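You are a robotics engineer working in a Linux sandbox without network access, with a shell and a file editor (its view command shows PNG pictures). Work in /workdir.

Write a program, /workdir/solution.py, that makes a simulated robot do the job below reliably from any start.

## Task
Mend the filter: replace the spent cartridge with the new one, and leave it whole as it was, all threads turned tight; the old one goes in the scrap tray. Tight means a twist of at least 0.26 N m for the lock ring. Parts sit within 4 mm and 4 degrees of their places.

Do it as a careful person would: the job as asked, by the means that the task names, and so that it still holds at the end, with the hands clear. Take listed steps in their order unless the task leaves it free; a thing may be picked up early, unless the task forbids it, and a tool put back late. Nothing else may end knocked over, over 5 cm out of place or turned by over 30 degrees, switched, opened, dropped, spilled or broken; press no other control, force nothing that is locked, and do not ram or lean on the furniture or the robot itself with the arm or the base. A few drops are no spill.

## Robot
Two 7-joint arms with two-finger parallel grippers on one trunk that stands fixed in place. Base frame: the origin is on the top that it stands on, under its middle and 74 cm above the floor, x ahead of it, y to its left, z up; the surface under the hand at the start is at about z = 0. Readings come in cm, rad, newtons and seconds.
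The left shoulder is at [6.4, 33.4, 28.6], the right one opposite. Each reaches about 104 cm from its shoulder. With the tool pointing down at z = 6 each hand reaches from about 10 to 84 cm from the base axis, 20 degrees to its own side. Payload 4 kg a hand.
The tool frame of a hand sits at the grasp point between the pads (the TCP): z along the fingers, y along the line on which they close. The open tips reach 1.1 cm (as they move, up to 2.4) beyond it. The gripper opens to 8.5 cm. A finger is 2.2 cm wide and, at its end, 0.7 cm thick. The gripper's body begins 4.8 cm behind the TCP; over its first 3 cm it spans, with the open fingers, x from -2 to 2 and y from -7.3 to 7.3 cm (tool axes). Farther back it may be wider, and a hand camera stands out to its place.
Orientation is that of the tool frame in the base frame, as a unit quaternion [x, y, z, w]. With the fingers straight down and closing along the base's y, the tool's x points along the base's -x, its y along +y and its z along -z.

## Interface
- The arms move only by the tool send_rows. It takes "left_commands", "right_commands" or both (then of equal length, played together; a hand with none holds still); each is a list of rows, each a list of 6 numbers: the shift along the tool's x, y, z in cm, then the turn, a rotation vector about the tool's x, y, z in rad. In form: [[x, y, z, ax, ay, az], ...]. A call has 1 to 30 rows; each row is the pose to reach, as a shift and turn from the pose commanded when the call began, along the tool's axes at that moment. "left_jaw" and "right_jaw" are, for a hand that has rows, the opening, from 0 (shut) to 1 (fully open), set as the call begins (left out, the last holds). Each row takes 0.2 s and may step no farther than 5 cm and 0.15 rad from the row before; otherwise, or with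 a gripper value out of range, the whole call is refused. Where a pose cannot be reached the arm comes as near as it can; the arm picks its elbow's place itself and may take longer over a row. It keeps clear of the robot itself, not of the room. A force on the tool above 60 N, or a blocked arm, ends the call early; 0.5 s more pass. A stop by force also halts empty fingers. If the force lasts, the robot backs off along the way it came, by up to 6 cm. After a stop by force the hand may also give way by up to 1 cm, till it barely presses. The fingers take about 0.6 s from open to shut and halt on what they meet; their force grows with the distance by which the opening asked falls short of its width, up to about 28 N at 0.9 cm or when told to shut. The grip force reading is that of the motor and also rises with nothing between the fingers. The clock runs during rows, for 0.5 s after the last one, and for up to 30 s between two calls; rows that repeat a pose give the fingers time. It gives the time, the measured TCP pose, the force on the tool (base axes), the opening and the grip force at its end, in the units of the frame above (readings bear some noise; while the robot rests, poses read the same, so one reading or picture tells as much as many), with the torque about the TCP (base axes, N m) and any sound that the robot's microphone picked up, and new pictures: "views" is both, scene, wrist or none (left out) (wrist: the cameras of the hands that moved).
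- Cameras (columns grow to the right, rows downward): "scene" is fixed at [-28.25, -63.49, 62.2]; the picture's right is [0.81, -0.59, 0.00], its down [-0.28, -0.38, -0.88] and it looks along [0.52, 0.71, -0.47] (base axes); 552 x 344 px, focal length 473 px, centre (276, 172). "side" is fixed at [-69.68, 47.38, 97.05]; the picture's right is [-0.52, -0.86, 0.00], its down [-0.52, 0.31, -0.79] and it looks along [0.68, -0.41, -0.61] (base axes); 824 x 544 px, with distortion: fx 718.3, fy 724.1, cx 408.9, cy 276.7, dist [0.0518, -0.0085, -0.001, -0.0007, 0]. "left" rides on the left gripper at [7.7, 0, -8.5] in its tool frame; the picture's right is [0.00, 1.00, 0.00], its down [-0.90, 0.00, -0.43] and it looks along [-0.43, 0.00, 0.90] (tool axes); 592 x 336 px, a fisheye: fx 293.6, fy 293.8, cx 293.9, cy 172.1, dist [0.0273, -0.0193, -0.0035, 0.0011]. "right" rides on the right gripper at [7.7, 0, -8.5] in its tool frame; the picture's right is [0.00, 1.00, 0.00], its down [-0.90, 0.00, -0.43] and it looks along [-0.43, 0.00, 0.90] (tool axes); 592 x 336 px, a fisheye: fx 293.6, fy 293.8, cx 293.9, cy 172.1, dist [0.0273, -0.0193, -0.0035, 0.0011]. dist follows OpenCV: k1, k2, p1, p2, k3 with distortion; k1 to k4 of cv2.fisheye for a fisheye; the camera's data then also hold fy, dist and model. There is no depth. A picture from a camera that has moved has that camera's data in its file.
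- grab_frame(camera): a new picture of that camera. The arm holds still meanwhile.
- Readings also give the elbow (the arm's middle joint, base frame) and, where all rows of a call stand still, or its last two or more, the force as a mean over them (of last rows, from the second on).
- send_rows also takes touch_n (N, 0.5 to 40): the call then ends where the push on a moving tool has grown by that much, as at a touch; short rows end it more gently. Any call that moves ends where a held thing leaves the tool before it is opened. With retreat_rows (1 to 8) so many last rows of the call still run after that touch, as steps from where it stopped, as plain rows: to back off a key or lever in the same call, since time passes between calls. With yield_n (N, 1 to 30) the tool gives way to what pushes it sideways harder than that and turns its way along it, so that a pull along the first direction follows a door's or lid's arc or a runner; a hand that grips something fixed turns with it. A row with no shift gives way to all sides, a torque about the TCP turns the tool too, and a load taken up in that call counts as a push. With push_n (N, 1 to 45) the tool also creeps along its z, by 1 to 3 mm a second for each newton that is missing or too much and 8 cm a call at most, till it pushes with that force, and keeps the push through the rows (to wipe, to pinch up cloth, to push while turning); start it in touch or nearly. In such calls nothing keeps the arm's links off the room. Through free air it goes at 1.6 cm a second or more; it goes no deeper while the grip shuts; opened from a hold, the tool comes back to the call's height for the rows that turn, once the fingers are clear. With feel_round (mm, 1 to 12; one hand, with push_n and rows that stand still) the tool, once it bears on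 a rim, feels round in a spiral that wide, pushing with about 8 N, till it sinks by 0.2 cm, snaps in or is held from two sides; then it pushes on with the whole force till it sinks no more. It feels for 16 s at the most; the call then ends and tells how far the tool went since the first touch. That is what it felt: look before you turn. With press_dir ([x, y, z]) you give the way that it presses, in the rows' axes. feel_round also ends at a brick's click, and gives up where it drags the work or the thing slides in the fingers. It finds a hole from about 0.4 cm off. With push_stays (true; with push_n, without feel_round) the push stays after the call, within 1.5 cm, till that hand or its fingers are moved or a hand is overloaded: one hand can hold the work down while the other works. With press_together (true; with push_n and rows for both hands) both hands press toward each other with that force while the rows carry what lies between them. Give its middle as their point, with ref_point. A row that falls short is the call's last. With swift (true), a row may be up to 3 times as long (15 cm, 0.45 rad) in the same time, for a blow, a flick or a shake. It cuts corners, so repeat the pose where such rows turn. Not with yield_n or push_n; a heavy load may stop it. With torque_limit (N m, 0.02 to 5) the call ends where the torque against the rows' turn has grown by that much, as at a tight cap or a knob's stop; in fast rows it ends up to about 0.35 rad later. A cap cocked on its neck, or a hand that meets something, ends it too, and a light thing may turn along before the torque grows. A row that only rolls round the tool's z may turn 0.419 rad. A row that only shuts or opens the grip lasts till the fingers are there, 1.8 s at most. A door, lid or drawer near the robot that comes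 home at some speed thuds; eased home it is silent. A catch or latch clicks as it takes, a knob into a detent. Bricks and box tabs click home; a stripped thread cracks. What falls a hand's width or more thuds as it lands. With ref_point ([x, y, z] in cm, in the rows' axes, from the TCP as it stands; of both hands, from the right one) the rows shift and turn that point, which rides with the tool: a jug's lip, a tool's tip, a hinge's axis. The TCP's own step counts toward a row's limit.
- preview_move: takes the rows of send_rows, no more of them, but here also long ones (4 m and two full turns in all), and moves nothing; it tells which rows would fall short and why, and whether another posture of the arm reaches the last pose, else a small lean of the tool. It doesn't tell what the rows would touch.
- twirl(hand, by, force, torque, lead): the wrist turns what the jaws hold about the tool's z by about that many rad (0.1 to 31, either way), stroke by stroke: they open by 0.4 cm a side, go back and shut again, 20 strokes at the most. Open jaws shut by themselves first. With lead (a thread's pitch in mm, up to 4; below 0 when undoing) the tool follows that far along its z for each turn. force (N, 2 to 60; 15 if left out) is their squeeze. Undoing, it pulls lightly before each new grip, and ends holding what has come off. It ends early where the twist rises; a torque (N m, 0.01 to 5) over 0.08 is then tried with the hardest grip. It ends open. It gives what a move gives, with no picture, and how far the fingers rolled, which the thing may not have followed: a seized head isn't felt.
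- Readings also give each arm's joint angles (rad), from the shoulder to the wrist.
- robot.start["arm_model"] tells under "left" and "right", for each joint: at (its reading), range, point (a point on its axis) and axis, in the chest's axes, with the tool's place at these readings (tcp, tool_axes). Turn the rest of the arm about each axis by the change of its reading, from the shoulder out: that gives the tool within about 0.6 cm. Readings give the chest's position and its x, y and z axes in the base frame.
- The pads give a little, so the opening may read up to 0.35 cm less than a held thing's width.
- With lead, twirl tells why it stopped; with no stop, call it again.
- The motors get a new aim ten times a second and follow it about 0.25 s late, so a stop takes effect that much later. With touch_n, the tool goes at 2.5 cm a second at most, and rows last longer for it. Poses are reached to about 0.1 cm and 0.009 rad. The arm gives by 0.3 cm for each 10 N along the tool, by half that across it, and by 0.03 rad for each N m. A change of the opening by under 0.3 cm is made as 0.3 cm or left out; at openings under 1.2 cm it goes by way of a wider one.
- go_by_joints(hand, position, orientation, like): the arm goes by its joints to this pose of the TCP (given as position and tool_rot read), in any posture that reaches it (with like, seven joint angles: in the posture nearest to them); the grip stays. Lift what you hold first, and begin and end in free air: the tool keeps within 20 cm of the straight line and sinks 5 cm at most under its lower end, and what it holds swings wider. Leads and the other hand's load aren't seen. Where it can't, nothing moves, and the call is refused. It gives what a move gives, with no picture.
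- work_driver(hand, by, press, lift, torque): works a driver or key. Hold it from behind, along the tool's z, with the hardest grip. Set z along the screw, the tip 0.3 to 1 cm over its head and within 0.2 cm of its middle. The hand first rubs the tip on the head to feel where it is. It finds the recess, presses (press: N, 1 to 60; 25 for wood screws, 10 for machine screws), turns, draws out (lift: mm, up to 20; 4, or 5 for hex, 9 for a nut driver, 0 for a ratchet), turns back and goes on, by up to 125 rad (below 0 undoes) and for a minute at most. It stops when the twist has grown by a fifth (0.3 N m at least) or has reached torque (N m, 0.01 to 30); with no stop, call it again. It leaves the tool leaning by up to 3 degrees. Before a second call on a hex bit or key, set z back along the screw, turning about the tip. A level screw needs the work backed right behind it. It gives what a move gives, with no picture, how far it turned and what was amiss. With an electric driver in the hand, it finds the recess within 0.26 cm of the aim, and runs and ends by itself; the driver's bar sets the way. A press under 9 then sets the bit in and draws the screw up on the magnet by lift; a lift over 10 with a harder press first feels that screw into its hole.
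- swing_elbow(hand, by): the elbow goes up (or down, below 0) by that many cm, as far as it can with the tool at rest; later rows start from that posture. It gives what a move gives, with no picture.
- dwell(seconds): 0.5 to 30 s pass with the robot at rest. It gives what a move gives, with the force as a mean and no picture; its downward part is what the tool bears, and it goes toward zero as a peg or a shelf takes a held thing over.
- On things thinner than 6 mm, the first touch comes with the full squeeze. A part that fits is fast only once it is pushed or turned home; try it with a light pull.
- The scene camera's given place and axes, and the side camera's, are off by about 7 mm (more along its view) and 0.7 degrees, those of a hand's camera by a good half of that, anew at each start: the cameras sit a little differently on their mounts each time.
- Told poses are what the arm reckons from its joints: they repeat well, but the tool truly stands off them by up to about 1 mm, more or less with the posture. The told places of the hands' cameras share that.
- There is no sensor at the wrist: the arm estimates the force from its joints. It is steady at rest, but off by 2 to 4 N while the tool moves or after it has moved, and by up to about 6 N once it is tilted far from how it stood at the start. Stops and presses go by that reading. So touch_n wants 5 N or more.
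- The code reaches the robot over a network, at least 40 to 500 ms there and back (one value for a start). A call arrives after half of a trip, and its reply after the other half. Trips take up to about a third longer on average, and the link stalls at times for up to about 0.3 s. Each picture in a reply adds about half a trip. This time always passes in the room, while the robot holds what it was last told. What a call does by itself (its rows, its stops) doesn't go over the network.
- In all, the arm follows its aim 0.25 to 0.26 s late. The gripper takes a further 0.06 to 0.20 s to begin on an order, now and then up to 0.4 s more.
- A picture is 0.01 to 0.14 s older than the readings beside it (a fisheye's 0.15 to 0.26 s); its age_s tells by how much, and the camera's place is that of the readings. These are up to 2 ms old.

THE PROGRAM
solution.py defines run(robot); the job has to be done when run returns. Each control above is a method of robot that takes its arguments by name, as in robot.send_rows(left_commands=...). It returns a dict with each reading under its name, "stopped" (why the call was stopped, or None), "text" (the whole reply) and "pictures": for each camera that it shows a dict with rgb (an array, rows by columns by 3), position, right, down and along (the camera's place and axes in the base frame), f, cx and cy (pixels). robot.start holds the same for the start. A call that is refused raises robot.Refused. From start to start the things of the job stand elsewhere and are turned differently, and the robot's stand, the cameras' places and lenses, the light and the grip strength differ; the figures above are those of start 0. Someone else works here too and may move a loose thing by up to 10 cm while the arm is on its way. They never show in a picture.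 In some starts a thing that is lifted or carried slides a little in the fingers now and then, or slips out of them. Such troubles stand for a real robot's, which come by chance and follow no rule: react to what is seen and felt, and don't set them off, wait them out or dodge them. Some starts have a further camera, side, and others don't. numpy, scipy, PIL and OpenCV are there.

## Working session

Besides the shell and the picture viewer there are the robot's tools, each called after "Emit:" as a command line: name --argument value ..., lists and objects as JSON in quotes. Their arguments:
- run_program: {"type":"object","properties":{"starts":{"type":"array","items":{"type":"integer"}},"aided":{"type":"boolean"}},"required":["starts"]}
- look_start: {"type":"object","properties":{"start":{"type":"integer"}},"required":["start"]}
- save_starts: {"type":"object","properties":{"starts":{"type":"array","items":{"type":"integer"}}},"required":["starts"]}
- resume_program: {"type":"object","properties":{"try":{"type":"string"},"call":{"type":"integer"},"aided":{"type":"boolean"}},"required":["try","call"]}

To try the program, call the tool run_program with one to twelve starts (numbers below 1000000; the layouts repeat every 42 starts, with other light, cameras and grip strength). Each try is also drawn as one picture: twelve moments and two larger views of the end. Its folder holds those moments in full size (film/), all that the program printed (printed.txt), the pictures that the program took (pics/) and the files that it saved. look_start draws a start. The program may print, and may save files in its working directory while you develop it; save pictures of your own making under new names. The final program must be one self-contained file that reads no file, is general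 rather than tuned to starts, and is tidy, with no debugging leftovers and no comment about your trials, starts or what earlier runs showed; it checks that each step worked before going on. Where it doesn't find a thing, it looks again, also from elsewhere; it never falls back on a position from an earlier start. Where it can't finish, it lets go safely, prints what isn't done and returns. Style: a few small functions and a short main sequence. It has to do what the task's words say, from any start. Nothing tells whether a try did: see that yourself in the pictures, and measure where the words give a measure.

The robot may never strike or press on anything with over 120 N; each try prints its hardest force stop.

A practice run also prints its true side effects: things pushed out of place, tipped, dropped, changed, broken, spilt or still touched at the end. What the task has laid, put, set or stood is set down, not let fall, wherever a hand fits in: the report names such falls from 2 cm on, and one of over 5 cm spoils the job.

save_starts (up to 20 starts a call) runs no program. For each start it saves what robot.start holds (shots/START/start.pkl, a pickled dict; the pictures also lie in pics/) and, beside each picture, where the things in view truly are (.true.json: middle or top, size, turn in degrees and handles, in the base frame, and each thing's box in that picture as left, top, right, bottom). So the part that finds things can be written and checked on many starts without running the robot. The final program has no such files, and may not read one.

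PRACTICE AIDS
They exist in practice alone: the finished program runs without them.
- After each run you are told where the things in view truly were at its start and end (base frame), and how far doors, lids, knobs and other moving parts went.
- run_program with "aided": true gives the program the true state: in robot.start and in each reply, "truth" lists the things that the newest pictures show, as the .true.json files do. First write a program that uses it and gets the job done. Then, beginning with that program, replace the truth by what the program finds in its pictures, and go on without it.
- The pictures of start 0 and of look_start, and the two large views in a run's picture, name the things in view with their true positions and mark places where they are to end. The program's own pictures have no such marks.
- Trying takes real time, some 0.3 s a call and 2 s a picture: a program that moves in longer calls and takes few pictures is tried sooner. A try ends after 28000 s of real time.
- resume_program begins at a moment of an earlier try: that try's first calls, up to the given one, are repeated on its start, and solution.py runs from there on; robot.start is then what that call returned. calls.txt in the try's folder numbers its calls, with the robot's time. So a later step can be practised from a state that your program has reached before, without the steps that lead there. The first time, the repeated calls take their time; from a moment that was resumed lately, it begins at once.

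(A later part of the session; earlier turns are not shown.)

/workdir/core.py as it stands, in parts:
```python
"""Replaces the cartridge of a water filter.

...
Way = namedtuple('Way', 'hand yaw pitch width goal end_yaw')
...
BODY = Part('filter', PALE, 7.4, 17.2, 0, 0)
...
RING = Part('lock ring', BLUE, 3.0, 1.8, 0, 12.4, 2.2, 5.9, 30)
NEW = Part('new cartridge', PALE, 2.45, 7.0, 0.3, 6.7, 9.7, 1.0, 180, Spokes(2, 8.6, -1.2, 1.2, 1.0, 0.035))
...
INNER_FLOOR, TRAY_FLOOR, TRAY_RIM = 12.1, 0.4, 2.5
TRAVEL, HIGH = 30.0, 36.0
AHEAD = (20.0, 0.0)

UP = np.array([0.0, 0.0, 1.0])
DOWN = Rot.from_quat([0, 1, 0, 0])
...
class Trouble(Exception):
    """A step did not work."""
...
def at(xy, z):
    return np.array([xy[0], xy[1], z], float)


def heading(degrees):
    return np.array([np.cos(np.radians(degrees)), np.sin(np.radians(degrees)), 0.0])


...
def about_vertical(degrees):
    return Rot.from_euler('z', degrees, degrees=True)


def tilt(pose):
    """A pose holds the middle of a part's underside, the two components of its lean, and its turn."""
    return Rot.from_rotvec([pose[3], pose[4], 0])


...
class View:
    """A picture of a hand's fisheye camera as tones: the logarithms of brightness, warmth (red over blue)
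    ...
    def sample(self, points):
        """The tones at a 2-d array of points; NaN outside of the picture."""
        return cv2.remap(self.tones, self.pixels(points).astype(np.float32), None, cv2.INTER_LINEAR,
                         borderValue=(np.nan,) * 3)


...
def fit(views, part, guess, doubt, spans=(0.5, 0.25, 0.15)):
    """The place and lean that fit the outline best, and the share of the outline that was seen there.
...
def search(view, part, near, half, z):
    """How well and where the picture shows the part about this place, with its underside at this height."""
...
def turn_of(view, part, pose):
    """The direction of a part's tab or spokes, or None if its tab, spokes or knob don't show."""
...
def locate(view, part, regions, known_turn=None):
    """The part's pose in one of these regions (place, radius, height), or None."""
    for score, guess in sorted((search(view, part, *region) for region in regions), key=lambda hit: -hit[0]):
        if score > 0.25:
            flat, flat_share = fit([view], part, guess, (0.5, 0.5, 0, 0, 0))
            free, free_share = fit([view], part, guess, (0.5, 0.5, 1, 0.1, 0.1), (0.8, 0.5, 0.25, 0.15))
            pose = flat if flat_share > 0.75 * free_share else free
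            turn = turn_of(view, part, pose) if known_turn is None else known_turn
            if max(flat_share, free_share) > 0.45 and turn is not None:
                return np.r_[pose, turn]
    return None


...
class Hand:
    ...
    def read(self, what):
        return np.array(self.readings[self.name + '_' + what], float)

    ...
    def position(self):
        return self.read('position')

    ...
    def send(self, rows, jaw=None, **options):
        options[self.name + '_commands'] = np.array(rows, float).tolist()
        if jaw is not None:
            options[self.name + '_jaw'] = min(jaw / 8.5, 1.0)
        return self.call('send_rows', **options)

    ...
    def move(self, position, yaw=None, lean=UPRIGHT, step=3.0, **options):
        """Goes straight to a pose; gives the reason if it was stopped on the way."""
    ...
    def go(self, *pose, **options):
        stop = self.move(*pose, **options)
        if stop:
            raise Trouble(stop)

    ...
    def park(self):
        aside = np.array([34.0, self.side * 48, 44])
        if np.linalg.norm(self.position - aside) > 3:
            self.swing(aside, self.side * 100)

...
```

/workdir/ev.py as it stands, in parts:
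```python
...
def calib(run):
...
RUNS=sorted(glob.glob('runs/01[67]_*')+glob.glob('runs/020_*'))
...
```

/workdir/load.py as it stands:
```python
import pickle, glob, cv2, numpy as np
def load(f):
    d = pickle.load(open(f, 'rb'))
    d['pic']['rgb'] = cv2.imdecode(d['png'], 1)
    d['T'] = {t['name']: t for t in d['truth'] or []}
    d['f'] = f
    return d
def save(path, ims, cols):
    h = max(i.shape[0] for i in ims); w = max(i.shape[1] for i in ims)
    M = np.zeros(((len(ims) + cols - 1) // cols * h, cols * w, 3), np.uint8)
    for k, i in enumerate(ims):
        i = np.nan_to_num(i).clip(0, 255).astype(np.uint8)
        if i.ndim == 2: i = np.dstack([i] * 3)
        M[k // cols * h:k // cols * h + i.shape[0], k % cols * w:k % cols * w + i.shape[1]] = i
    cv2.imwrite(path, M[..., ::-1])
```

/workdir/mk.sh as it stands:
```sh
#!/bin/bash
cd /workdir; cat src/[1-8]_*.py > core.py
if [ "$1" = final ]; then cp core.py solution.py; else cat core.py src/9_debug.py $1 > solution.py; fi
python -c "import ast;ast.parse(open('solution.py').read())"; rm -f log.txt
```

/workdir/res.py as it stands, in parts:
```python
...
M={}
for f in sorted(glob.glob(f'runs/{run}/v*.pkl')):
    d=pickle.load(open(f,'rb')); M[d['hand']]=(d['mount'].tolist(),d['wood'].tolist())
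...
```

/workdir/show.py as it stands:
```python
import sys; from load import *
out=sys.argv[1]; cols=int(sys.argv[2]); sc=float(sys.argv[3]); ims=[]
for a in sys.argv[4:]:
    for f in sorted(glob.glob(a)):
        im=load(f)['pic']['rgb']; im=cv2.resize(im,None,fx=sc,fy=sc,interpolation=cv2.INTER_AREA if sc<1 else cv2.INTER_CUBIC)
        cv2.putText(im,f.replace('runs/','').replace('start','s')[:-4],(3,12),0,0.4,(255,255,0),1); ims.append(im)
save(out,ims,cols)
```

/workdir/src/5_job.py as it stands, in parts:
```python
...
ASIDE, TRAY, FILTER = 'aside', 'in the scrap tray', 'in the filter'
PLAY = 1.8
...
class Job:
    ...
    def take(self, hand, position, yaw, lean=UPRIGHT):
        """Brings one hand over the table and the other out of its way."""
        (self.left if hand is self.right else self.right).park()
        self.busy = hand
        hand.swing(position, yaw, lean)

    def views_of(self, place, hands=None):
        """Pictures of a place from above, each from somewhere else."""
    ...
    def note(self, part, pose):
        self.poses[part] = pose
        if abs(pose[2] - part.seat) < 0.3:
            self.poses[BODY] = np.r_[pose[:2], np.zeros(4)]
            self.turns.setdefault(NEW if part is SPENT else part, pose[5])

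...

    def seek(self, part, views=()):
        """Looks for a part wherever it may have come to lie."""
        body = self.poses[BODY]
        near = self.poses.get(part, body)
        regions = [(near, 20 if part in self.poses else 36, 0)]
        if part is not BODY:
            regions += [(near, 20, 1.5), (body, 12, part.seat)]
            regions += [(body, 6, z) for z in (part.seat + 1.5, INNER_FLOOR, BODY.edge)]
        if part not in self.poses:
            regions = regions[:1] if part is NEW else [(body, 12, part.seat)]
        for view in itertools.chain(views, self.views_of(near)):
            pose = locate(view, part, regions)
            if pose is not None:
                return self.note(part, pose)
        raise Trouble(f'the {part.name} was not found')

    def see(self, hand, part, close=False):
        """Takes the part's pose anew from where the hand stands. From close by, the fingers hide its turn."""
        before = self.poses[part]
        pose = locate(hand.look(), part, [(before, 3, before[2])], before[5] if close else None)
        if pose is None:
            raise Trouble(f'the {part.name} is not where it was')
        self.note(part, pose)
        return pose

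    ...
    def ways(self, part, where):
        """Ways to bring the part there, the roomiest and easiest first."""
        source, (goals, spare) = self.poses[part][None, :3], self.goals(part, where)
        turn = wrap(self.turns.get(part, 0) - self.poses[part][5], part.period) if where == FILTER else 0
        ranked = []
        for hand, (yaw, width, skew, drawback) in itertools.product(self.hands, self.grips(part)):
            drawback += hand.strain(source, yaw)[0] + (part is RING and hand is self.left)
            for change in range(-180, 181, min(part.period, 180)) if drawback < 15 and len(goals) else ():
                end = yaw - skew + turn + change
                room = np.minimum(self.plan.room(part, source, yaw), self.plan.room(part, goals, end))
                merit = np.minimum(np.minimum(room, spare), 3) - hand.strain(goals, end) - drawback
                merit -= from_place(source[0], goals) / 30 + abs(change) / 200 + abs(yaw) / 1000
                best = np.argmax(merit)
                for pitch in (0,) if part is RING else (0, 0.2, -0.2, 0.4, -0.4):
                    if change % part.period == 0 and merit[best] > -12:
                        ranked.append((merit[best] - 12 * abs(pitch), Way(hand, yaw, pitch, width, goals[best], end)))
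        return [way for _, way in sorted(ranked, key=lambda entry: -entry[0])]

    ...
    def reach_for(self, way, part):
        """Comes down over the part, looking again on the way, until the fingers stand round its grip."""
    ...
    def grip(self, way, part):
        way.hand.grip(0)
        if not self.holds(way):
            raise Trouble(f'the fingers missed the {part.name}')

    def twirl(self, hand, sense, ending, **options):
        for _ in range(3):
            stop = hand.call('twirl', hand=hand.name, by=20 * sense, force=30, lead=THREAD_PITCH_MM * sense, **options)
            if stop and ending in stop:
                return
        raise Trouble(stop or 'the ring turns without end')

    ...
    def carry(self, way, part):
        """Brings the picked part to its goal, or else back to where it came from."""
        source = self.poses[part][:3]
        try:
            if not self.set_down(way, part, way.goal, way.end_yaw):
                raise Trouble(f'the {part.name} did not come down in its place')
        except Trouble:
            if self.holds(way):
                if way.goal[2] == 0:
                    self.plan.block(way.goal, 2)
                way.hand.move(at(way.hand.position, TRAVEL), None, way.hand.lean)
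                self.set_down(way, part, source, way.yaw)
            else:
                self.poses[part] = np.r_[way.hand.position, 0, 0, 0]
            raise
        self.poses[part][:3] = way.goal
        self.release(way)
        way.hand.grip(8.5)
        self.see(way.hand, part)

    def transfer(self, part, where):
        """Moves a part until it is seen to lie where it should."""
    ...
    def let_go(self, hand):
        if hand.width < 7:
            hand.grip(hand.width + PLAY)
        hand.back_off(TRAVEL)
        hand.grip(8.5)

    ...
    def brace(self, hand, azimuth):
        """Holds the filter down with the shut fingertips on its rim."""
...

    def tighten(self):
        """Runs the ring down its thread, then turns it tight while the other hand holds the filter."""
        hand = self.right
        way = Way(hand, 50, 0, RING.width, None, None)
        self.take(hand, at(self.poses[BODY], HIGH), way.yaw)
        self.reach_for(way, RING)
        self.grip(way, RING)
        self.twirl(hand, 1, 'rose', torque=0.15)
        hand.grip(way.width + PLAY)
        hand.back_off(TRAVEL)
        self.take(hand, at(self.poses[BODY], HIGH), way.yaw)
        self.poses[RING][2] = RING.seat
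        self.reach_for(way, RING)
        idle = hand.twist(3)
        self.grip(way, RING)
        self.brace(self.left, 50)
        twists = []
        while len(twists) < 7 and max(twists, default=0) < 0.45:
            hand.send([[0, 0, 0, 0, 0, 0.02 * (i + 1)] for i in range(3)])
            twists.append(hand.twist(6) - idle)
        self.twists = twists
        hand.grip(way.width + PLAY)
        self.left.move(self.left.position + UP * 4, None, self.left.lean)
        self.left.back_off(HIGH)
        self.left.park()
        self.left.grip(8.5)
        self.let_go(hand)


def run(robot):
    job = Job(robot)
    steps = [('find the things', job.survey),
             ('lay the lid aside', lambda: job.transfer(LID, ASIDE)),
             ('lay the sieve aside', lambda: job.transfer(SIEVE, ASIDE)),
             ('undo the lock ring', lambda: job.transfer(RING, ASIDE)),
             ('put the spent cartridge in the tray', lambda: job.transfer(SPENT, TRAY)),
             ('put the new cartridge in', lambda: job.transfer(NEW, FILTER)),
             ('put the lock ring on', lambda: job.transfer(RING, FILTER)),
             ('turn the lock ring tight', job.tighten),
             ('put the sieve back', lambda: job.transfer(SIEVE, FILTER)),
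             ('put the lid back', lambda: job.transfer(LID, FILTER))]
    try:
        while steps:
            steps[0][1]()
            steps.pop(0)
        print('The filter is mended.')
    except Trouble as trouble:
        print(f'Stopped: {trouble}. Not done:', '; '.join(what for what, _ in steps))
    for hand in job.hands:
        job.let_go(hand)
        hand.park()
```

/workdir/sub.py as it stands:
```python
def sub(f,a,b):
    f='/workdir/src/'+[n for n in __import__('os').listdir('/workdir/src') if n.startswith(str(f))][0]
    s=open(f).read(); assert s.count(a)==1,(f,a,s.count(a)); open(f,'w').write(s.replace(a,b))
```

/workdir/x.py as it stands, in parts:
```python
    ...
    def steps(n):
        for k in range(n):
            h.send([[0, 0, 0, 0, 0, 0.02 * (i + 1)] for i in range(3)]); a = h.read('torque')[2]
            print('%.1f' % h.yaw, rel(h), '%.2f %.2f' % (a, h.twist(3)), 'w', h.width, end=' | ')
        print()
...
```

```bash
cd /workdir && python - <<'E'
from sub import sub
s=open('src/5_job.py').read()
a=s.index('    def tighten(self):'); b=s.index('def run(robot):')
s=s[:a]+'''    def unbrace(self, hand):
        hand.move(hand.position + UP * 4, None, hand.lean)
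        hand.park()

    def stand_round_ring(self, way):
        self.take(way.hand, at(self.poses[BODY], HIGH), way.yaw)
        self.reach_for(way, RING)

    def wrench(self, way):
        """Turns the ring in short steps, with new grips, until its twist stays well over what is asked.
        The reading is noisy, so it is taken as a mean over four steps. Gives the highest of these."""
        hand, home = way.hand, way.hand.position
        idle, twists, best = hand.twist(3), [], 0
        self.twists = twists
        for _ in range(3):
            self.grip(way, RING)
            for _ in range(9):
                hand.send([[0, 0, 0, 0, 0, 0.0195 * (i + 1)] for i in range(3)])
                twists.append(hand.read('torque')[2] - idle)
                best = max(best, sum(twists[-4:]) / 4 * (len(twists) > 3))
                if best > 2 * TIGHT:
                    return best
            hand.grip(way.width + PLAY)
            hand.go(home, way.yaw)
        return best

    def tighten(self):
        """Runs the ring down its thread, then turns it tight while the other hand holds the filter."""
        way = Way(self.right, 50, 0, RING.width, None, None)
        for _ in range(3):
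            try:
                self.stand_round_ring(way)
                self.grip(way, RING)
                self.twirl(way.hand, 1, 'rose', torque=0.15)
                self.let_go(way.hand)
                self.poses[RING][2] = RING.seat
                self.stand_round_ring(way)
                self.brace(self.left, way.yaw)
                twist = self.wrench(way)
            except Trouble as trouble:
                print(f'Trying again: {trouble}')
                twist = 0
            way.hand.grip(way.width + PLAY)
            self.unbrace(self.left)
            self.let_go(way.hand)
            if twist > 1.3 * TIGHT:
                return
            self.seek(RING)
            self.transfer(RING, FILTER)
        raise Trouble('the ring did not get tight')


'''+s[b:]
open('src/5_job.py','w').write(s)
sub(1,"AHEAD = (20.0, 0.0)\n","AHEAD = (20.0, 0.0)\nTIGHT = 0.26\n")
sub(2,'''    """The part's pose in one of these regions (place, radius, height), or None."""
    for score, guess in sorted((search(view, part, *region) for region in regions), key=lambda hit: -hit[0]):
''','''    """The part's pose in the first of these regions (place, radius, height) that shows it, or None."""
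    for region in regions:
        score, guess = search(view, part, *region)
''')
s=open('src/5_job.py').read()
a=s.index('    def seek(self, part'); b=s.index('    def see(self')
s=s[:a]+'''    def regions(self, part):
        """Where a part may be, the likeliest first: as last seen, in its seat, on the table, or astray in the filter."""
        body = self.poses[BODY]
        if part not in self.poses:
            return [(body, 36, 0)] if part is NEW else [(body, 12, part.seat)]
        last = self.poses[part]
        if part is BODY:
            return [(last, 20, 0)]
        astray = (part.seat + 1.5, BODY.edge) + (INNER_FLOOR,) * (part.radius < 5)
        return ([(last, 12, last[2]), (body, 12, part.seat), (last, 24, 0), (last, 24, 1.5)]
                + [(body, 6, z) for z in astray])

    def seek(self, part, views=()):
        """Looks for a part in these views, and then from elsewhere."""
        for view in itertools.chain(views, self.views_of(self.poses.get(part, self.poses[BODY]))):
            pose = locate(view, part, self.regions(part))
            if pose is not None:
                return self.note(part, pose)
        raise Trouble(f'the {part.name} was not found')

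'''+s[b:]
open('src/5_job.py','w').write(s)
sub(5,"self.poses[part] = np.r_[way.hand.position, 0, 0, 0]","self.poses[part] = np.r_[way.hand.position[:2], np.zeros(4)]")
sub(5,"for change in range(-180, 181, min(part.period, 180)) if drawback < 15 and len(goals) else ():","for change in changes if drawback < 15 and len(goals) else ():")
sub(5,"        ranked = []\n","        changes = [change for change in range(-180, 181, 30) if change % part.period == 0]\n        ranked = []\n")
sub(5,"if change % part.period == 0 and merit[best] > -12:","if merit[best] > -12:")
E
cat > sm.py <<'E'
import sys,glob,re,os; from load import *
for run in sorted(r for a in sys.argv[1:] for r in glob.glob(f'runs/{a}*')):
    L=open(run+'/log.txt').read().split('\n') if os.path.exists(run+'/log.txt') else []
    print('==',run[5:],L[-2][:6] if len(L)>1 else '')
    w=[]
    for l in L:
        if ' WAY ' in l:
            m=re.search(r'WAY (\w+).* (left|right) yaw (\S+) (\S+) pitch (\S+) w (\S+) goal \[(.*?)\] room (\S+) previews (\d+)',l)
            g=[round(float(x)) for x in m[7].split()]
            w.append('%s:%s%.0f%s%s r%s%s'%(m[1][:3],m[2][0],float(m[3]),'' if m[5]=='0' else 'p'+m[5],'@%d,%d'%tuple(g[:2]) if g[2]==0 and 'aside' in l else '',m[8],'' if m[9]=='1' else ' n'+m[9]))
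        elif 'BAD' in l or 'NOWAY' in l or ('stop' in l and 'as much as was asked' not in l and 'twirl' not in l) or (' hang ' in l and not re.search(r'used \[[-0. ]*\]',l) and 'used [0.   0.   0.14]' not in l): print('  ',re.sub(r' +',' ',l)[:150])
        elif 'TWISTS' in l: print('  ',re.sub(r' +',' ',l)[:200])
    print('  ',' | '.join(w))
    last=None; out=[]
    for f in sorted(glob.glob(f'{run}/v*.pkl')):
        d=pickle.load(open(f,'rb')); T={t['name']:t for t in d['truth'] or []}
        if 'lock ring' in T and 'water filter' in T and abs(T['lock ring']['centre'][2]-13.3)<0.15:
            k=(round((T['lock ring']['yaw']-T['water filter']['yaw']+90)%180-90),round(T['water filter']['yaw']))
            if k!=last: out.append(k)
            last=k
    print('   ring/body',out)
E
./mk.sh
```

```text
(no output)
```

Emit:
run_program --starts '[2,7,28,3]' --aided true

```text
start 2: the program ran to its end; ended at 621 s after 276 calls; force stops 0; side effects: none; picture: runs/030_start2/film.png
truly, at the start (base frame, cm): new cartridge middle [18.5, -11.5, 4.3], turned -39.0 degrees; grit sieve middle [21.5, 3.0, 16.6], turned -90.0 degrees; filter lid middle [21.5, 3.0, 18.9], turned -90.0 degrees; scrap top [21.5, 19.5, 0.4], turned -90.0 degrees; leaflet middle [44.3, 1.8, 13.3], turned -81.0 degrees; water filter middle [20.0, 3.0, 8.6], turned -90.0 degrees; strainer basket middle [30.0, 44.5, 3.7], turned -90.0 degrees; leaflet middle [52.8, 57.0, 13.3], turned -90.0 degrees; pusher middle [33.0, 56.0, 4.5], turned -90.0 degrees
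truly, at the end (base frame, cm): new cartridge middle [21.5, 3.0, 11.0], turned -91.0 degrees; grit sieve middle [21.6, 3.0, 16.6], turned -90.0 degrees; filter lid middle [21.5, 3.0, 18.9], turned -91.0 degrees; spent cartridge middle [21.3, 19.6, 4.7], turned -90.0 degrees; scrap top [21.5, 19.5, 0.4], turned -90.0 degrees; juice bottle middle [36.5, -46.5, 6.4], turned -90.0 degrees; juice bottle middle [28.5, -46.5, 6.4], turned -90.0 degrees; juice bottle middle [36.5, -55.0, 6.4], turned -90.0 degrees; juice bottle middle [28.5, -55.0, 6.4], turned -90.0 degrees; juice bottle middle [20.5, -46.5, 6.4], turned -90.0 degrees; pusher middle [33.0, 56.0, 4.5], turned -90.0 degrees; leaflet middle [52.8, 57.0, 13.3], turned -90.0 degrees; strainer basket middle [30.0, 44.5, 3.7], turned -90.0 degrees; juice bottle middle [20.5, -55.0, 6.4], turned -90.0 degrees
Looking again: the new cartridge is not where it was
The filter is mended.

start 7: the program ran to its end; ended at 1122 s after 488 calls; force stops 0; side effects: none; picture: runs/030_start7/film.png
truly, at the start (base frame, cm): new cartridge middle [4.4, -23.2, 4.3], turned -86.0 degrees; grit sieve middle [16.5, 3.0, 16.6], turned -90.0 degrees; filter lid middle [16.5, 3.0, 18.9], turned -90.0 degrees; scrap top [16.5, 19.5, 0.4], turned -90.0 degrees; leaflet middle [41.8, -9.8, 13.3], turned -100.0 degrees; water filter middle [15.0, 3.0, 8.6], turned -90.0 degrees; scrap tray middle [16.5, 19.5, 1.3], turned -90.0 degrees
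truly, at the end (base frame, cm): new cartridge middle [9.9, -25.5, 2.2], turned -120.0 degrees; grit sieve middle [16.6, 3.1, 16.6], turned -90.0 degrees; filter lid middle [16.6, 3.0, 18.9], turned -90.0 degrees; spent cartridge middle [16.5, 19.4, 4.7], turned -119.0 degrees; scrap top [16.5, 19.5, 0.4], turned -90.0 degrees; juice bottle middle [31.5, -46.5, 6.4], turned -90.0 degrees; leaflet middle [47.8, 57.0, 13.3], turned -90.0 degrees; juice bottle middle [31.5, -55.0, 6.4], turned -90.0 degrees; juice bottle middle [23.5, -46.5, 6.4], turned -90.0 degrees; juice bottle middle [23.5, -55.0, 6.4], turned -90.0 degrees; pusher middle [28.0, 56.0, 4.5], turned -90.0 degrees; strainer basket middle [25.0, 44.5, 3.7], turned -90.0 degrees; juice bottle middle [15.5, -46.5, 6.4], turned -90.0 degrees; juice bottle middle [15.5, -55.0, 6.4], turned -90.0 degrees
Looking again: stopped in row 3 (left hand): the held thing left the tool; the commanded pose is now the measured one
Looking again: the new cartridge is not where it was
Looking again: the new cartridge is not where it was
Looking again: the new cartridge is not where it was
The filter is mended.

start 28: the program ran to its end; ended at 758 s after 349 calls; force stops 0; side effects: none; picture: runs/030_start28/film.png
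truly, at the start (base frame, cm): new cartridge middle [1.0, -23.2, 4.3], turned 32.0 degrees; grit sieve middle [16.5, 3.0, 16.6], turned -90.0 degrees; filter lid middle [16.5, 3.0, 18.9], turned -90.0 degrees; scrap top [16.5, 19.5, 0.4], turned -90.0 degrees; leaflet middle [45.2, 4.2, 13.3], turned -92.0 degrees; leaflet middle [47.8, 57.0, 13.3], turned -90.0 degrees; water filter middle [15.0, 3.0, 8.6], turned -90.0 degrees; strainer basket middle [25.0, 44.5, 3.7], turned -90.0 degrees
truly, at the end (base frame, cm): new cartridge middle [16.5, 3.0, 11.0], turned 89.0 degrees; grit sieve middle [16.5, 3.0, 16.6], turned -90.0 degrees; filter lid middle [16.4, 3.1, 18.9], turned -98.0 degrees; spent cartridge middle [16.4, 19.6, 4.7], turned 150.0 degrees; scrap top [16.5, 19.5, 0.4], turned -90.0 degrees; juice bottle middle [31.5, -46.5, 6.4], turned -90.0 degrees; leaflet middle [47.8, 57.0, 13.3], turned -90.0 degrees; juice bottle middle [31.5, -55.0, 6.4], turned -90.0 degrees; juice bottle middle [23.5, -46.5, 6.4], turned -90.0 degrees; juice bottle middle [23.5, -55.0, 6.4], turned -90.0 degrees; pusher middle [28.0, 56.0, 4.5], turned -90.0 degrees; strainer basket middle [25.0, 44.5, 3.7], turned -90.0 degrees; juice bottle middle [15.5, -46.5, 6.4], turned -90.0 degrees; juice bottle middle [15.5, -55.0, 6.4], turned -90.0 degrees
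Looking again: stopped in row 7 (right hand): the held thing left the tool; the commanded pose is now the measured one
Looking again: stopped in row 9 (left hand): the held thing left the tool; the commanded pose is now the measured one
The filter is mended.

start 3: the program ran to its end; ended at 411 s after 195 calls; force stops 0; side effects: none; picture: runs/030_start3/film.png
truly, at the start (base frame, cm): new cartridge middle [17.2, -18.8, 4.3], turned -69.0 degrees; grit sieve middle [21.5, 3.0, 16.6], turned -90.0 degrees; filter lid middle [21.5, 3.0, 18.9], turned -90.0 degrees; scrap top [21.5, 19.5, 0.4], turned -90.0 degrees; leaflet middle [47.1, -11.8, 13.3], turned -73.0 degrees; water filter middle [20.0, 3.0, 8.6], turned -90.0 degrees; scrap tray middle [21.5, 19.5, 1.3], turned -90.0 degrees; strainer basket middle [30.0, 44.5, 3.7], turned -90.0 degrees
truly, at the end (base frame, cm): new cartridge middle [17.2, -18.8, 4.3], turned -69.0 degrees; grit sieve middle [29.9, -23.1, 1.0], turned -90.0 degrees; filter lid middle [39.2, 19.1, 2.0], turned -91.0 degrees; lock ring middle [7.0, 14.0, 0.9], turned -90.0 degrees; spent cartridge middle [21.4, 19.6, 4.7], turned -90.0 degrees; scrap top [21.5, 19.5, 0.4], turned -90.0 degrees; juice bottle middle [36.5, -46.5, 6.4], turned -90.0 degrees; juice bottle middle [28.5, -46.5, 6.4], turned -90.0 degrees; juice bottle middle [36.5, -55.0, 6.4], turned -90.0 degrees; juice bottle middle [28.5, -55.0, 6.4], turned -90.0 degrees; juice bottle middle [20.5, -46.5, 6.4], turned -90.0 degrees; pusher middle [33.0, 56.0, 4.5], turned -90.0 degrees; strainer basket middle [30.0, 44.5, 3.7], turned -90.0 degrees; leaflet middle [52.9, 57.0, 13.3], turned -90.0 degrees; juice bottle middle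 [20.5, -55.0, 6.4], turned -90.0 degrees
Looking again: the new cartridge is not where it was
Looking again: the new cartridge is not where it was
Looking again: the new cartridge is not where it was
Looking again: the new cartridge is not where it was
Looking again: the new cartridge is not where it was
Looking again: the new cartridge is not where it was
Looking again: the new cartridge is not where it was
Stopped: the new cartridge could not be put in the filter. Not done: put the new cartridge in; put the lock ring on; turn the lock ring tight; put the sieve back; put the lid back
```

```bash
cd /workdir; python sm.py 030; grep -n "new" runs/030_start7/log.txt | cut -c1-140 | head -40; grep "new" runs/030_start3/log.txt | cut -c1-140 | head -6
```

```text
== 030_start2  609.7
    531.3 TWISTS [0.38 0.17 0.91 1.2 ]
   lid:l15@27,-21 r4.5 | sie:l-15@7,-15 r2.0 | loc:r-135@7,14 r2.9 | spe:r-90 r2.9 | new:l143 r1.3 | new:l146 r-0.7 | loc:r-135 r2.9 | sie:l15 r2.3 | lid:l-15 r3.3
   ring/body [(0, -90), (-6, -90), (-15, -90)]
== 030_start28  746.9
    427.5 hang new fit [ 0.05 -0.26 0.23] [-3. 0.3] share 0.76 used [-0.09 -0.24 -0.23] true [0.03 0.04 0.09] 1
    606.2 TWISTS [0.19 0.54 0.53 0.34 0.36 0.22 0.5 0.72 0.79]
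    630.1 stop send_rows right [ 38. -26.98 24.75] w 0.0 stopped in row 7 (right hand): the held thing left the tool; the commanded pose is now the 
    666.5 hang sie fit [ 0. 0. -0.45] [0. 0.2] share 0.64 used [-0.01 0. 0.45] true [-0.12 0.05 -0.47] 0
    705.9 stop send_rows left [ 21.91 -14.07 30.07] w 0.0 stopped in row 9 (left hand): the held thing left the tool; the commanded pose is now the 
   lid:l-15@22,-14 r4.2 | sie:r-45@38,-27 r4.0 | loc:r15@-2,16 r2.7 | spe:r-90 r1.1 | new:l-60p-0.2 r-4.3 n19 | new:r-88 rinf | loc:r45 r2.7 | sie:r-45 r4.0 | sie:r-45 r4.1 | lid:l-15 r4.2 | lid:l-15 r4.3
   ring/body [(0, -90), (-3, -90), (-14, -90)]
== 030_start3  395.9
    377.2 v053 new [ 17.22 -19.12 0.82] tilt 2 turn 112 err [ 0.02 -0.32 0.82] tilt 0 yaw -69.0 BAD
    392.2 v056 new [ 17.26 -18.87 0.82] tilt 0 turn 111 err [ 0.06 -0.07 0.82] tilt 0 yaw -69.0 BAD
   lid:r-15@39,19 r4.4 | sie:l15@30,-23 r3.1 | loc:r-135@7,14 r2.9 | spe:r-90 r2.9 | new:l112 r2.6 | new:l111 r2.8 | new:l112 r2.8 | new:l111 r2.5 | new:l112 r2.8 | new:l112 r2.5 | new:l111 r2.6
   ring/body [(0, -90)]
== 030_start7 1112.1
    516.8 NOWAY new cartridge in the filter 80
    774.7 stop send_rows left [ 3.73 -21.69 20.71] w 0.0 stopped in row 3 (left hand): the held thing left the tool; the commanded pose is now the 
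    785.5 v041 new [10.64 1.82 12.1 ] tilt 0 turn 2 err [ 0.74 27.32 14.2 ] tilt 85 yaw -120.0 BAD
    800.7 v044 new [15.84 3.32 7.11] tilt 5 turn 111 err [ 5.94 28.82 9.21] tilt 85 yaw -120.0 BAD
    819.8 v047 new [ 10.28 -18.78 1.62] tilt 15 turn 146 err [0.38 6.72 3.72] tilt 85 yaw -120.0 BAD
    872.2 v050 new [16.25 2.8 6.7 ] tilt 0 turn 147 err [ 6.35 28.3 8.8 ] tilt 85 yaw -120.0 BAD
   1037.7 TWISTS [0.19 0.13 0.19 0.3 0.82 0.86]
   lid:l-15@16,-15 r3.6 | sie:r-15@34,23 r5.5 | loc:r-45@1,16 r2.5 | spe:r-89 r1.6 | new:l-72p-0.2@-6,-16 r-5.4 n61 | new:l2 rinf | new:r-69 rinf | new:l236p-0.2 r-0.1 n13 | loc:r-45 r2.5 | sie:r-15 r5.5 | lid:l-15 r3.8
   ring/body [(0, -90), (13, -90), (-1, -91)]
3:  50.1   v012 new [  4.55 -23.3    0.  ] tilt 0 turn 93 err [ 0.15 -0.1   0.  ] tilt 0 yaw -86.0 
36: 516.8 NOWAY new cartridge in the filter 80
37: 758.8 WAY new cartridge aside left yaw -72.0 -87.0 pitch -0.2 w 1.0 goal [ -6. -16.   0.] room -5.4 previews 61
38: 762.2   v038 new [  4.32 -23.34   0.  ] tilt 0 turn 94 err [-0.08 -0.14  0.  ] tilt 0 yaw -86.0 
39: 764.6   v039 new [  4.27 -23.23   0.  ] tilt 0 turn 95 err [-0.13 -0.03  0.  ] tilt 0 yaw -86.0 
40: 766.5   v040 new [  4.26 -23.19   0.  ] tilt 0 turn 95 err [-0.14  0.01  0.  ] tilt 0 yaw -86.0 
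42: 785.5   v041 new [10.64  1.82 12.1 ] tilt 0 turn 2 err [ 0.74 27.32 14.2 ] tilt 85 yaw -120.0 BAD
43: 791.4 WAY new cartridge in the filter left yaw 2.0 91.0 pitch 0 w 1.0 goal [16.63  3.01  6.7 ] room inf previews 1
45: 800.7   v044 new [15.84  3.32  7.11] tilt 5 turn 111 err [ 5.94 28.82  9.21] tilt 85 yaw -120.0 BAD
46: 812.0 WAY new cartridge in the filter right yaw -69.0 -89.0 pitch 0 w 1.0 goal [16.41  2.96  6.7 ] room inf previews 1
48: 819.8   v047 new [ 10.28 -18.78   1.62] tilt 15 turn 146 err [0.38 6.72 3.72] tilt 85 yaw -120.0 BAD
49: 851.0 WAY new cartridge in the filter left yaw 236.0 181.0 pitch -0.2 w 3.0 goal [16.66  3.02  6.7 ] room -0.1 previews 13
51: 872.2   v050 new [16.25  2.8   6.7 ] tilt 0 turn 147 err [ 6.35 28.3   8.8 ] tilt 85 yaw -120.0 BAD
  50.0   v012 new [ 17.14 -18.83   0.  ] tilt 0 turn 112 err [-0.06 -0.03  0.  ] tilt 0 yaw -69.0 
 289.3 WAY new cartridge in the filter left yaw 112.0 90.0 pitch 0 w 1.0 goal [21.37  3.03  6.7 ] room 2.6 previews 1
 300.6   v040 new [ 17.42 -18.82   0.  ] tilt 0 turn 111 err [ 0.22 -0.02  0.  ] tilt 0 yaw -69.0 
 304.4 WAY new cartridge in the filter left yaw 111.0 90.0 pitch 0 w 1.0 goal [21.61  3.04  6.7 ] room 2.8 previews 1
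 315.9   v043 new [ 17.43 -18.85   0.  ] tilt 0 turn 112 err [ 0.23 -0.05  0.  ] tilt 0 yaw -69.0 
 319.6 WAY new cartridge in the filter left yaw 112.0 90.0 pitch 0 w 1.0 goal [21.63  3.    6.7 ] room 2.8 previews 1
```

```bash
cd /workdir && ls runs/030_start3 | sed -n 42,50p | tr '\n' ' '; python show.py v/a.png 3 0.8 'runs/030_start3/v03[89]*' 'runs/030_start3/v04[012]*' 'runs/030_start7/v04[0147]*' 'runs/030_start7/v050*' 'runs/030_start2/v03[89]*'
```

```text
v035_right_see_spe.pkl v036_right_setdown_spe.pkl v037_right_see_spe.pkl v038_left_aim_new.pkl v039_left_see_new.pkl v040_left_viewsof_x.pkl v041_left_aim_new.pkl v042_left_see_new.pkl v043_left_viewsof_x.pkl 
```

View /workdir/v/a.png

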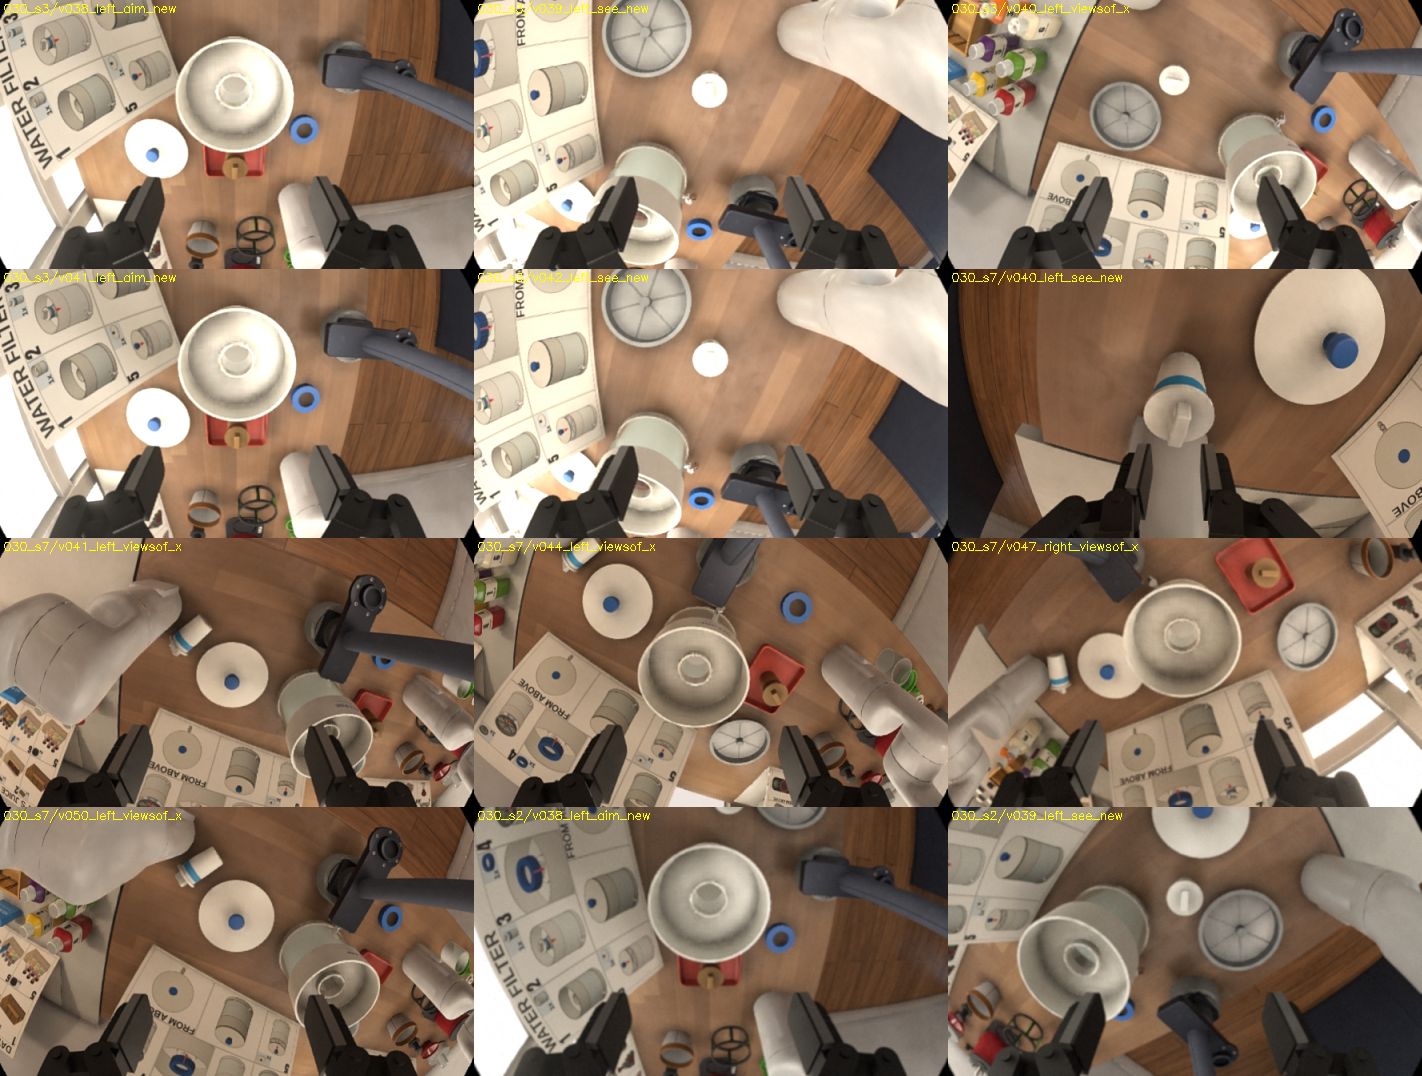

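```bash
cd /workdir && cat > data.py <<'E'
from ev import *
def views(pattern='*', old=True):
    """all saved pictures with a calibrated View"""
    for run in (RUNS if old else [])+sorted(r for r in glob.glob('runs/0[2-9]*') if r>='runs/027' and os.path.exists(r+'/log.txt')):
        files=sorted(glob.glob(run+'/v*.pkl'))
        if run in RUNS: C={h:v[:2] for h,v in calib(run).items()}
        else:
            C={}
            for f in files[:14]:
                d=pickle.load(open(f,'rb')); C[d['hand']]=(d['mount'],d['wood'])
            for f in files[12:30]:
                d=pickle.load(open(f,'rb')); C[d['hand']]=(d['mount'],d['wood'])
        for f in sorted(glob.glob(f'{run}/v{pattern}.pkl')):
            d=load(f)
            if d['T']: yield f,d,View(d['pic'],*C[d['hand']])
E
cat > ev5.py <<'E'
from data import *
def ridge(view,part,pose,turn):
    count,height,start,end,beside,_=part.spokes
    out=[]
    along,across=np.meshgrid(np.linspace(start,end,12),np.linspace(-beside,beside,19))
    patch=np.stack([along,across,np.full_like(along,height)],-1).reshape(-1,3)
    P=view.sample((pose[:3]+(tilt(pose)*about_vertical(turn)).apply(patch))[None])[0,:,0].reshape(19,12)
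    H=P.reshape(19,3,4).mean(2)
    mid=H[7:12].mean(0)
    return np.minimum(mid-H[:6].min(0),mid-H[13:].min(0)).min(), np.abs(H[:,0]-H[:,2])[6:13].mean()
pos=[];neg=[]
for f,d,v in views():
    if d['w']<7 or d['p'][2]<22: continue
    T=d['T']; b=T.get('water filter')
    if not b: continue
    body=at(b['centre'],0)+heading(b['yaw']+90)*1.5
    t=T.get('new cartridge'); c=np.array(t['centre'])-UP*4.3 if t else np.array([99,99,99.])
    if int(f.split('/v')[1][:3])%2: continue
    for reg in [((12,-18),22,0),(body,6,6.7),(body,6,12.1)]:
        sc,g=search(v,NEW,*reg)
        if sc<0.25: continue
        p,sh=fit([v],NEW,g,(.5,.5,1,.1,.1),(.8,.5,.25,.15))
        if sh<0.45: continue
        core_t=turn_of(v,NEW._replace(spokes=NEW.spokes._replace(contrast=-1)),p)
        r,a=ridge(v,NEW,p,core_t)
        good=np.linalg.norm(p[:3]-c)<1.6 and t['tilt']<10
        (pos if good else neg).append((sc,sh,r,a,turn_of(v,NEW,p) is not None,reg[2],np.linalg.norm(p[:3]-c),f[5:-4]))
pickle.dump((pos,neg),open('v/ev5.pkl','wb'))
for n,L in (('pos',pos),('neg',neg)):
    A=np.array([x[:7] for x in L],float); print(n,len(A)); 
    for i,k in enumerate(('score','share','ridge','asym','old')): print(' ',k,np.nanpercentile(A[:,i],[0,5,25,50,75,95,100]))
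for x in sorted(neg,key=lambda x:-x[2])[:14]: print(np.array(x[:7],float),x[7])
E
time python ev5.py 2>&1 | grep -v Warn
```

```text
pos 172
  score [0.29 0.43 0.72 0.79 0.86 0.91 0.94]
  share [0.52 0.66 0.81 0.96 0.99 1.   1.  ]
  ridge [-0.26  0.01  0.07  0.11  0.15  0.2   0.36]
  asym [0.   0.   0.02 0.04 0.06 0.11 0.18]
  old [0. 0. 1. 1. 1. 1. 1.]
neg 121
  score [0.27 0.3  0.36 0.4  0.43 0.57 0.74]
  share [0.46 0.47 0.49 0.54 0.7  0.93 0.98]
  ridge [-0.61 -0.29 -0.09 -0.05  0.    0.05  0.41]
  asym [0.   0.01 0.02 0.06 0.1  0.28 0.74]
  old [0. 0. 0. 1. 1. 1. 1.]
[0.74 0.58 0.41 0.01 1.   0.   9.08] 030_start2/v054_right_see_loc
[ 0.48  0.74  0.38  0.    1.    0.   10.35] 017_start5/v078_left_body_gri
[ 0.47  0.81  0.18  0.    1.    0.   10.51] 017_start1/v078_left_body_gri
[ 0.34  0.68  0.11  0.1   1.    6.7  30.95] 017_start28/v050_left_far_new
[ 0.39  0.53  0.1   0.1   1.   12.1   2.97] 020_start7/v060_right_body_loc
[ 0.32  0.54  0.08  0.05  1.   12.1   2.79] 020_start28/v070_right_body_loc
[ 0.39  0.61  0.05  0.09  1.   12.1   7.67] 030_start2/v054_right_see_loc
[ 0.4   0.48  0.05  0.09  0.   12.1  27.77] 030_start7/v050_left_viewsof_x
[ 0.35  0.46  0.04  0.19  0.   12.1   7.29] 017_start5/v088_left_body_fil
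[ 0.36  0.46  0.03  0.09  1.   12.1  24.24] 020_start9/v022_left_far_gri
[ 0.56  0.98  0.03  0.02  0.    6.7  30.4 ] 030_start7/v048_left_aim_new
[0.42 0.57 0.03 0.05 1.   0.   8.35] 017_start5/v060_right_far_loc
[ 0.37  0.57  0.02  0.12  1.   12.1   6.51] 028_start9/v062_right_aim_lid
[ 0.42  0.98  0.02  0.02  0.   12.1  30.22] 030_start7/v048_left_aim_new
real	2m40.594s
user	2m30.195s
sys	0m5.914s
```

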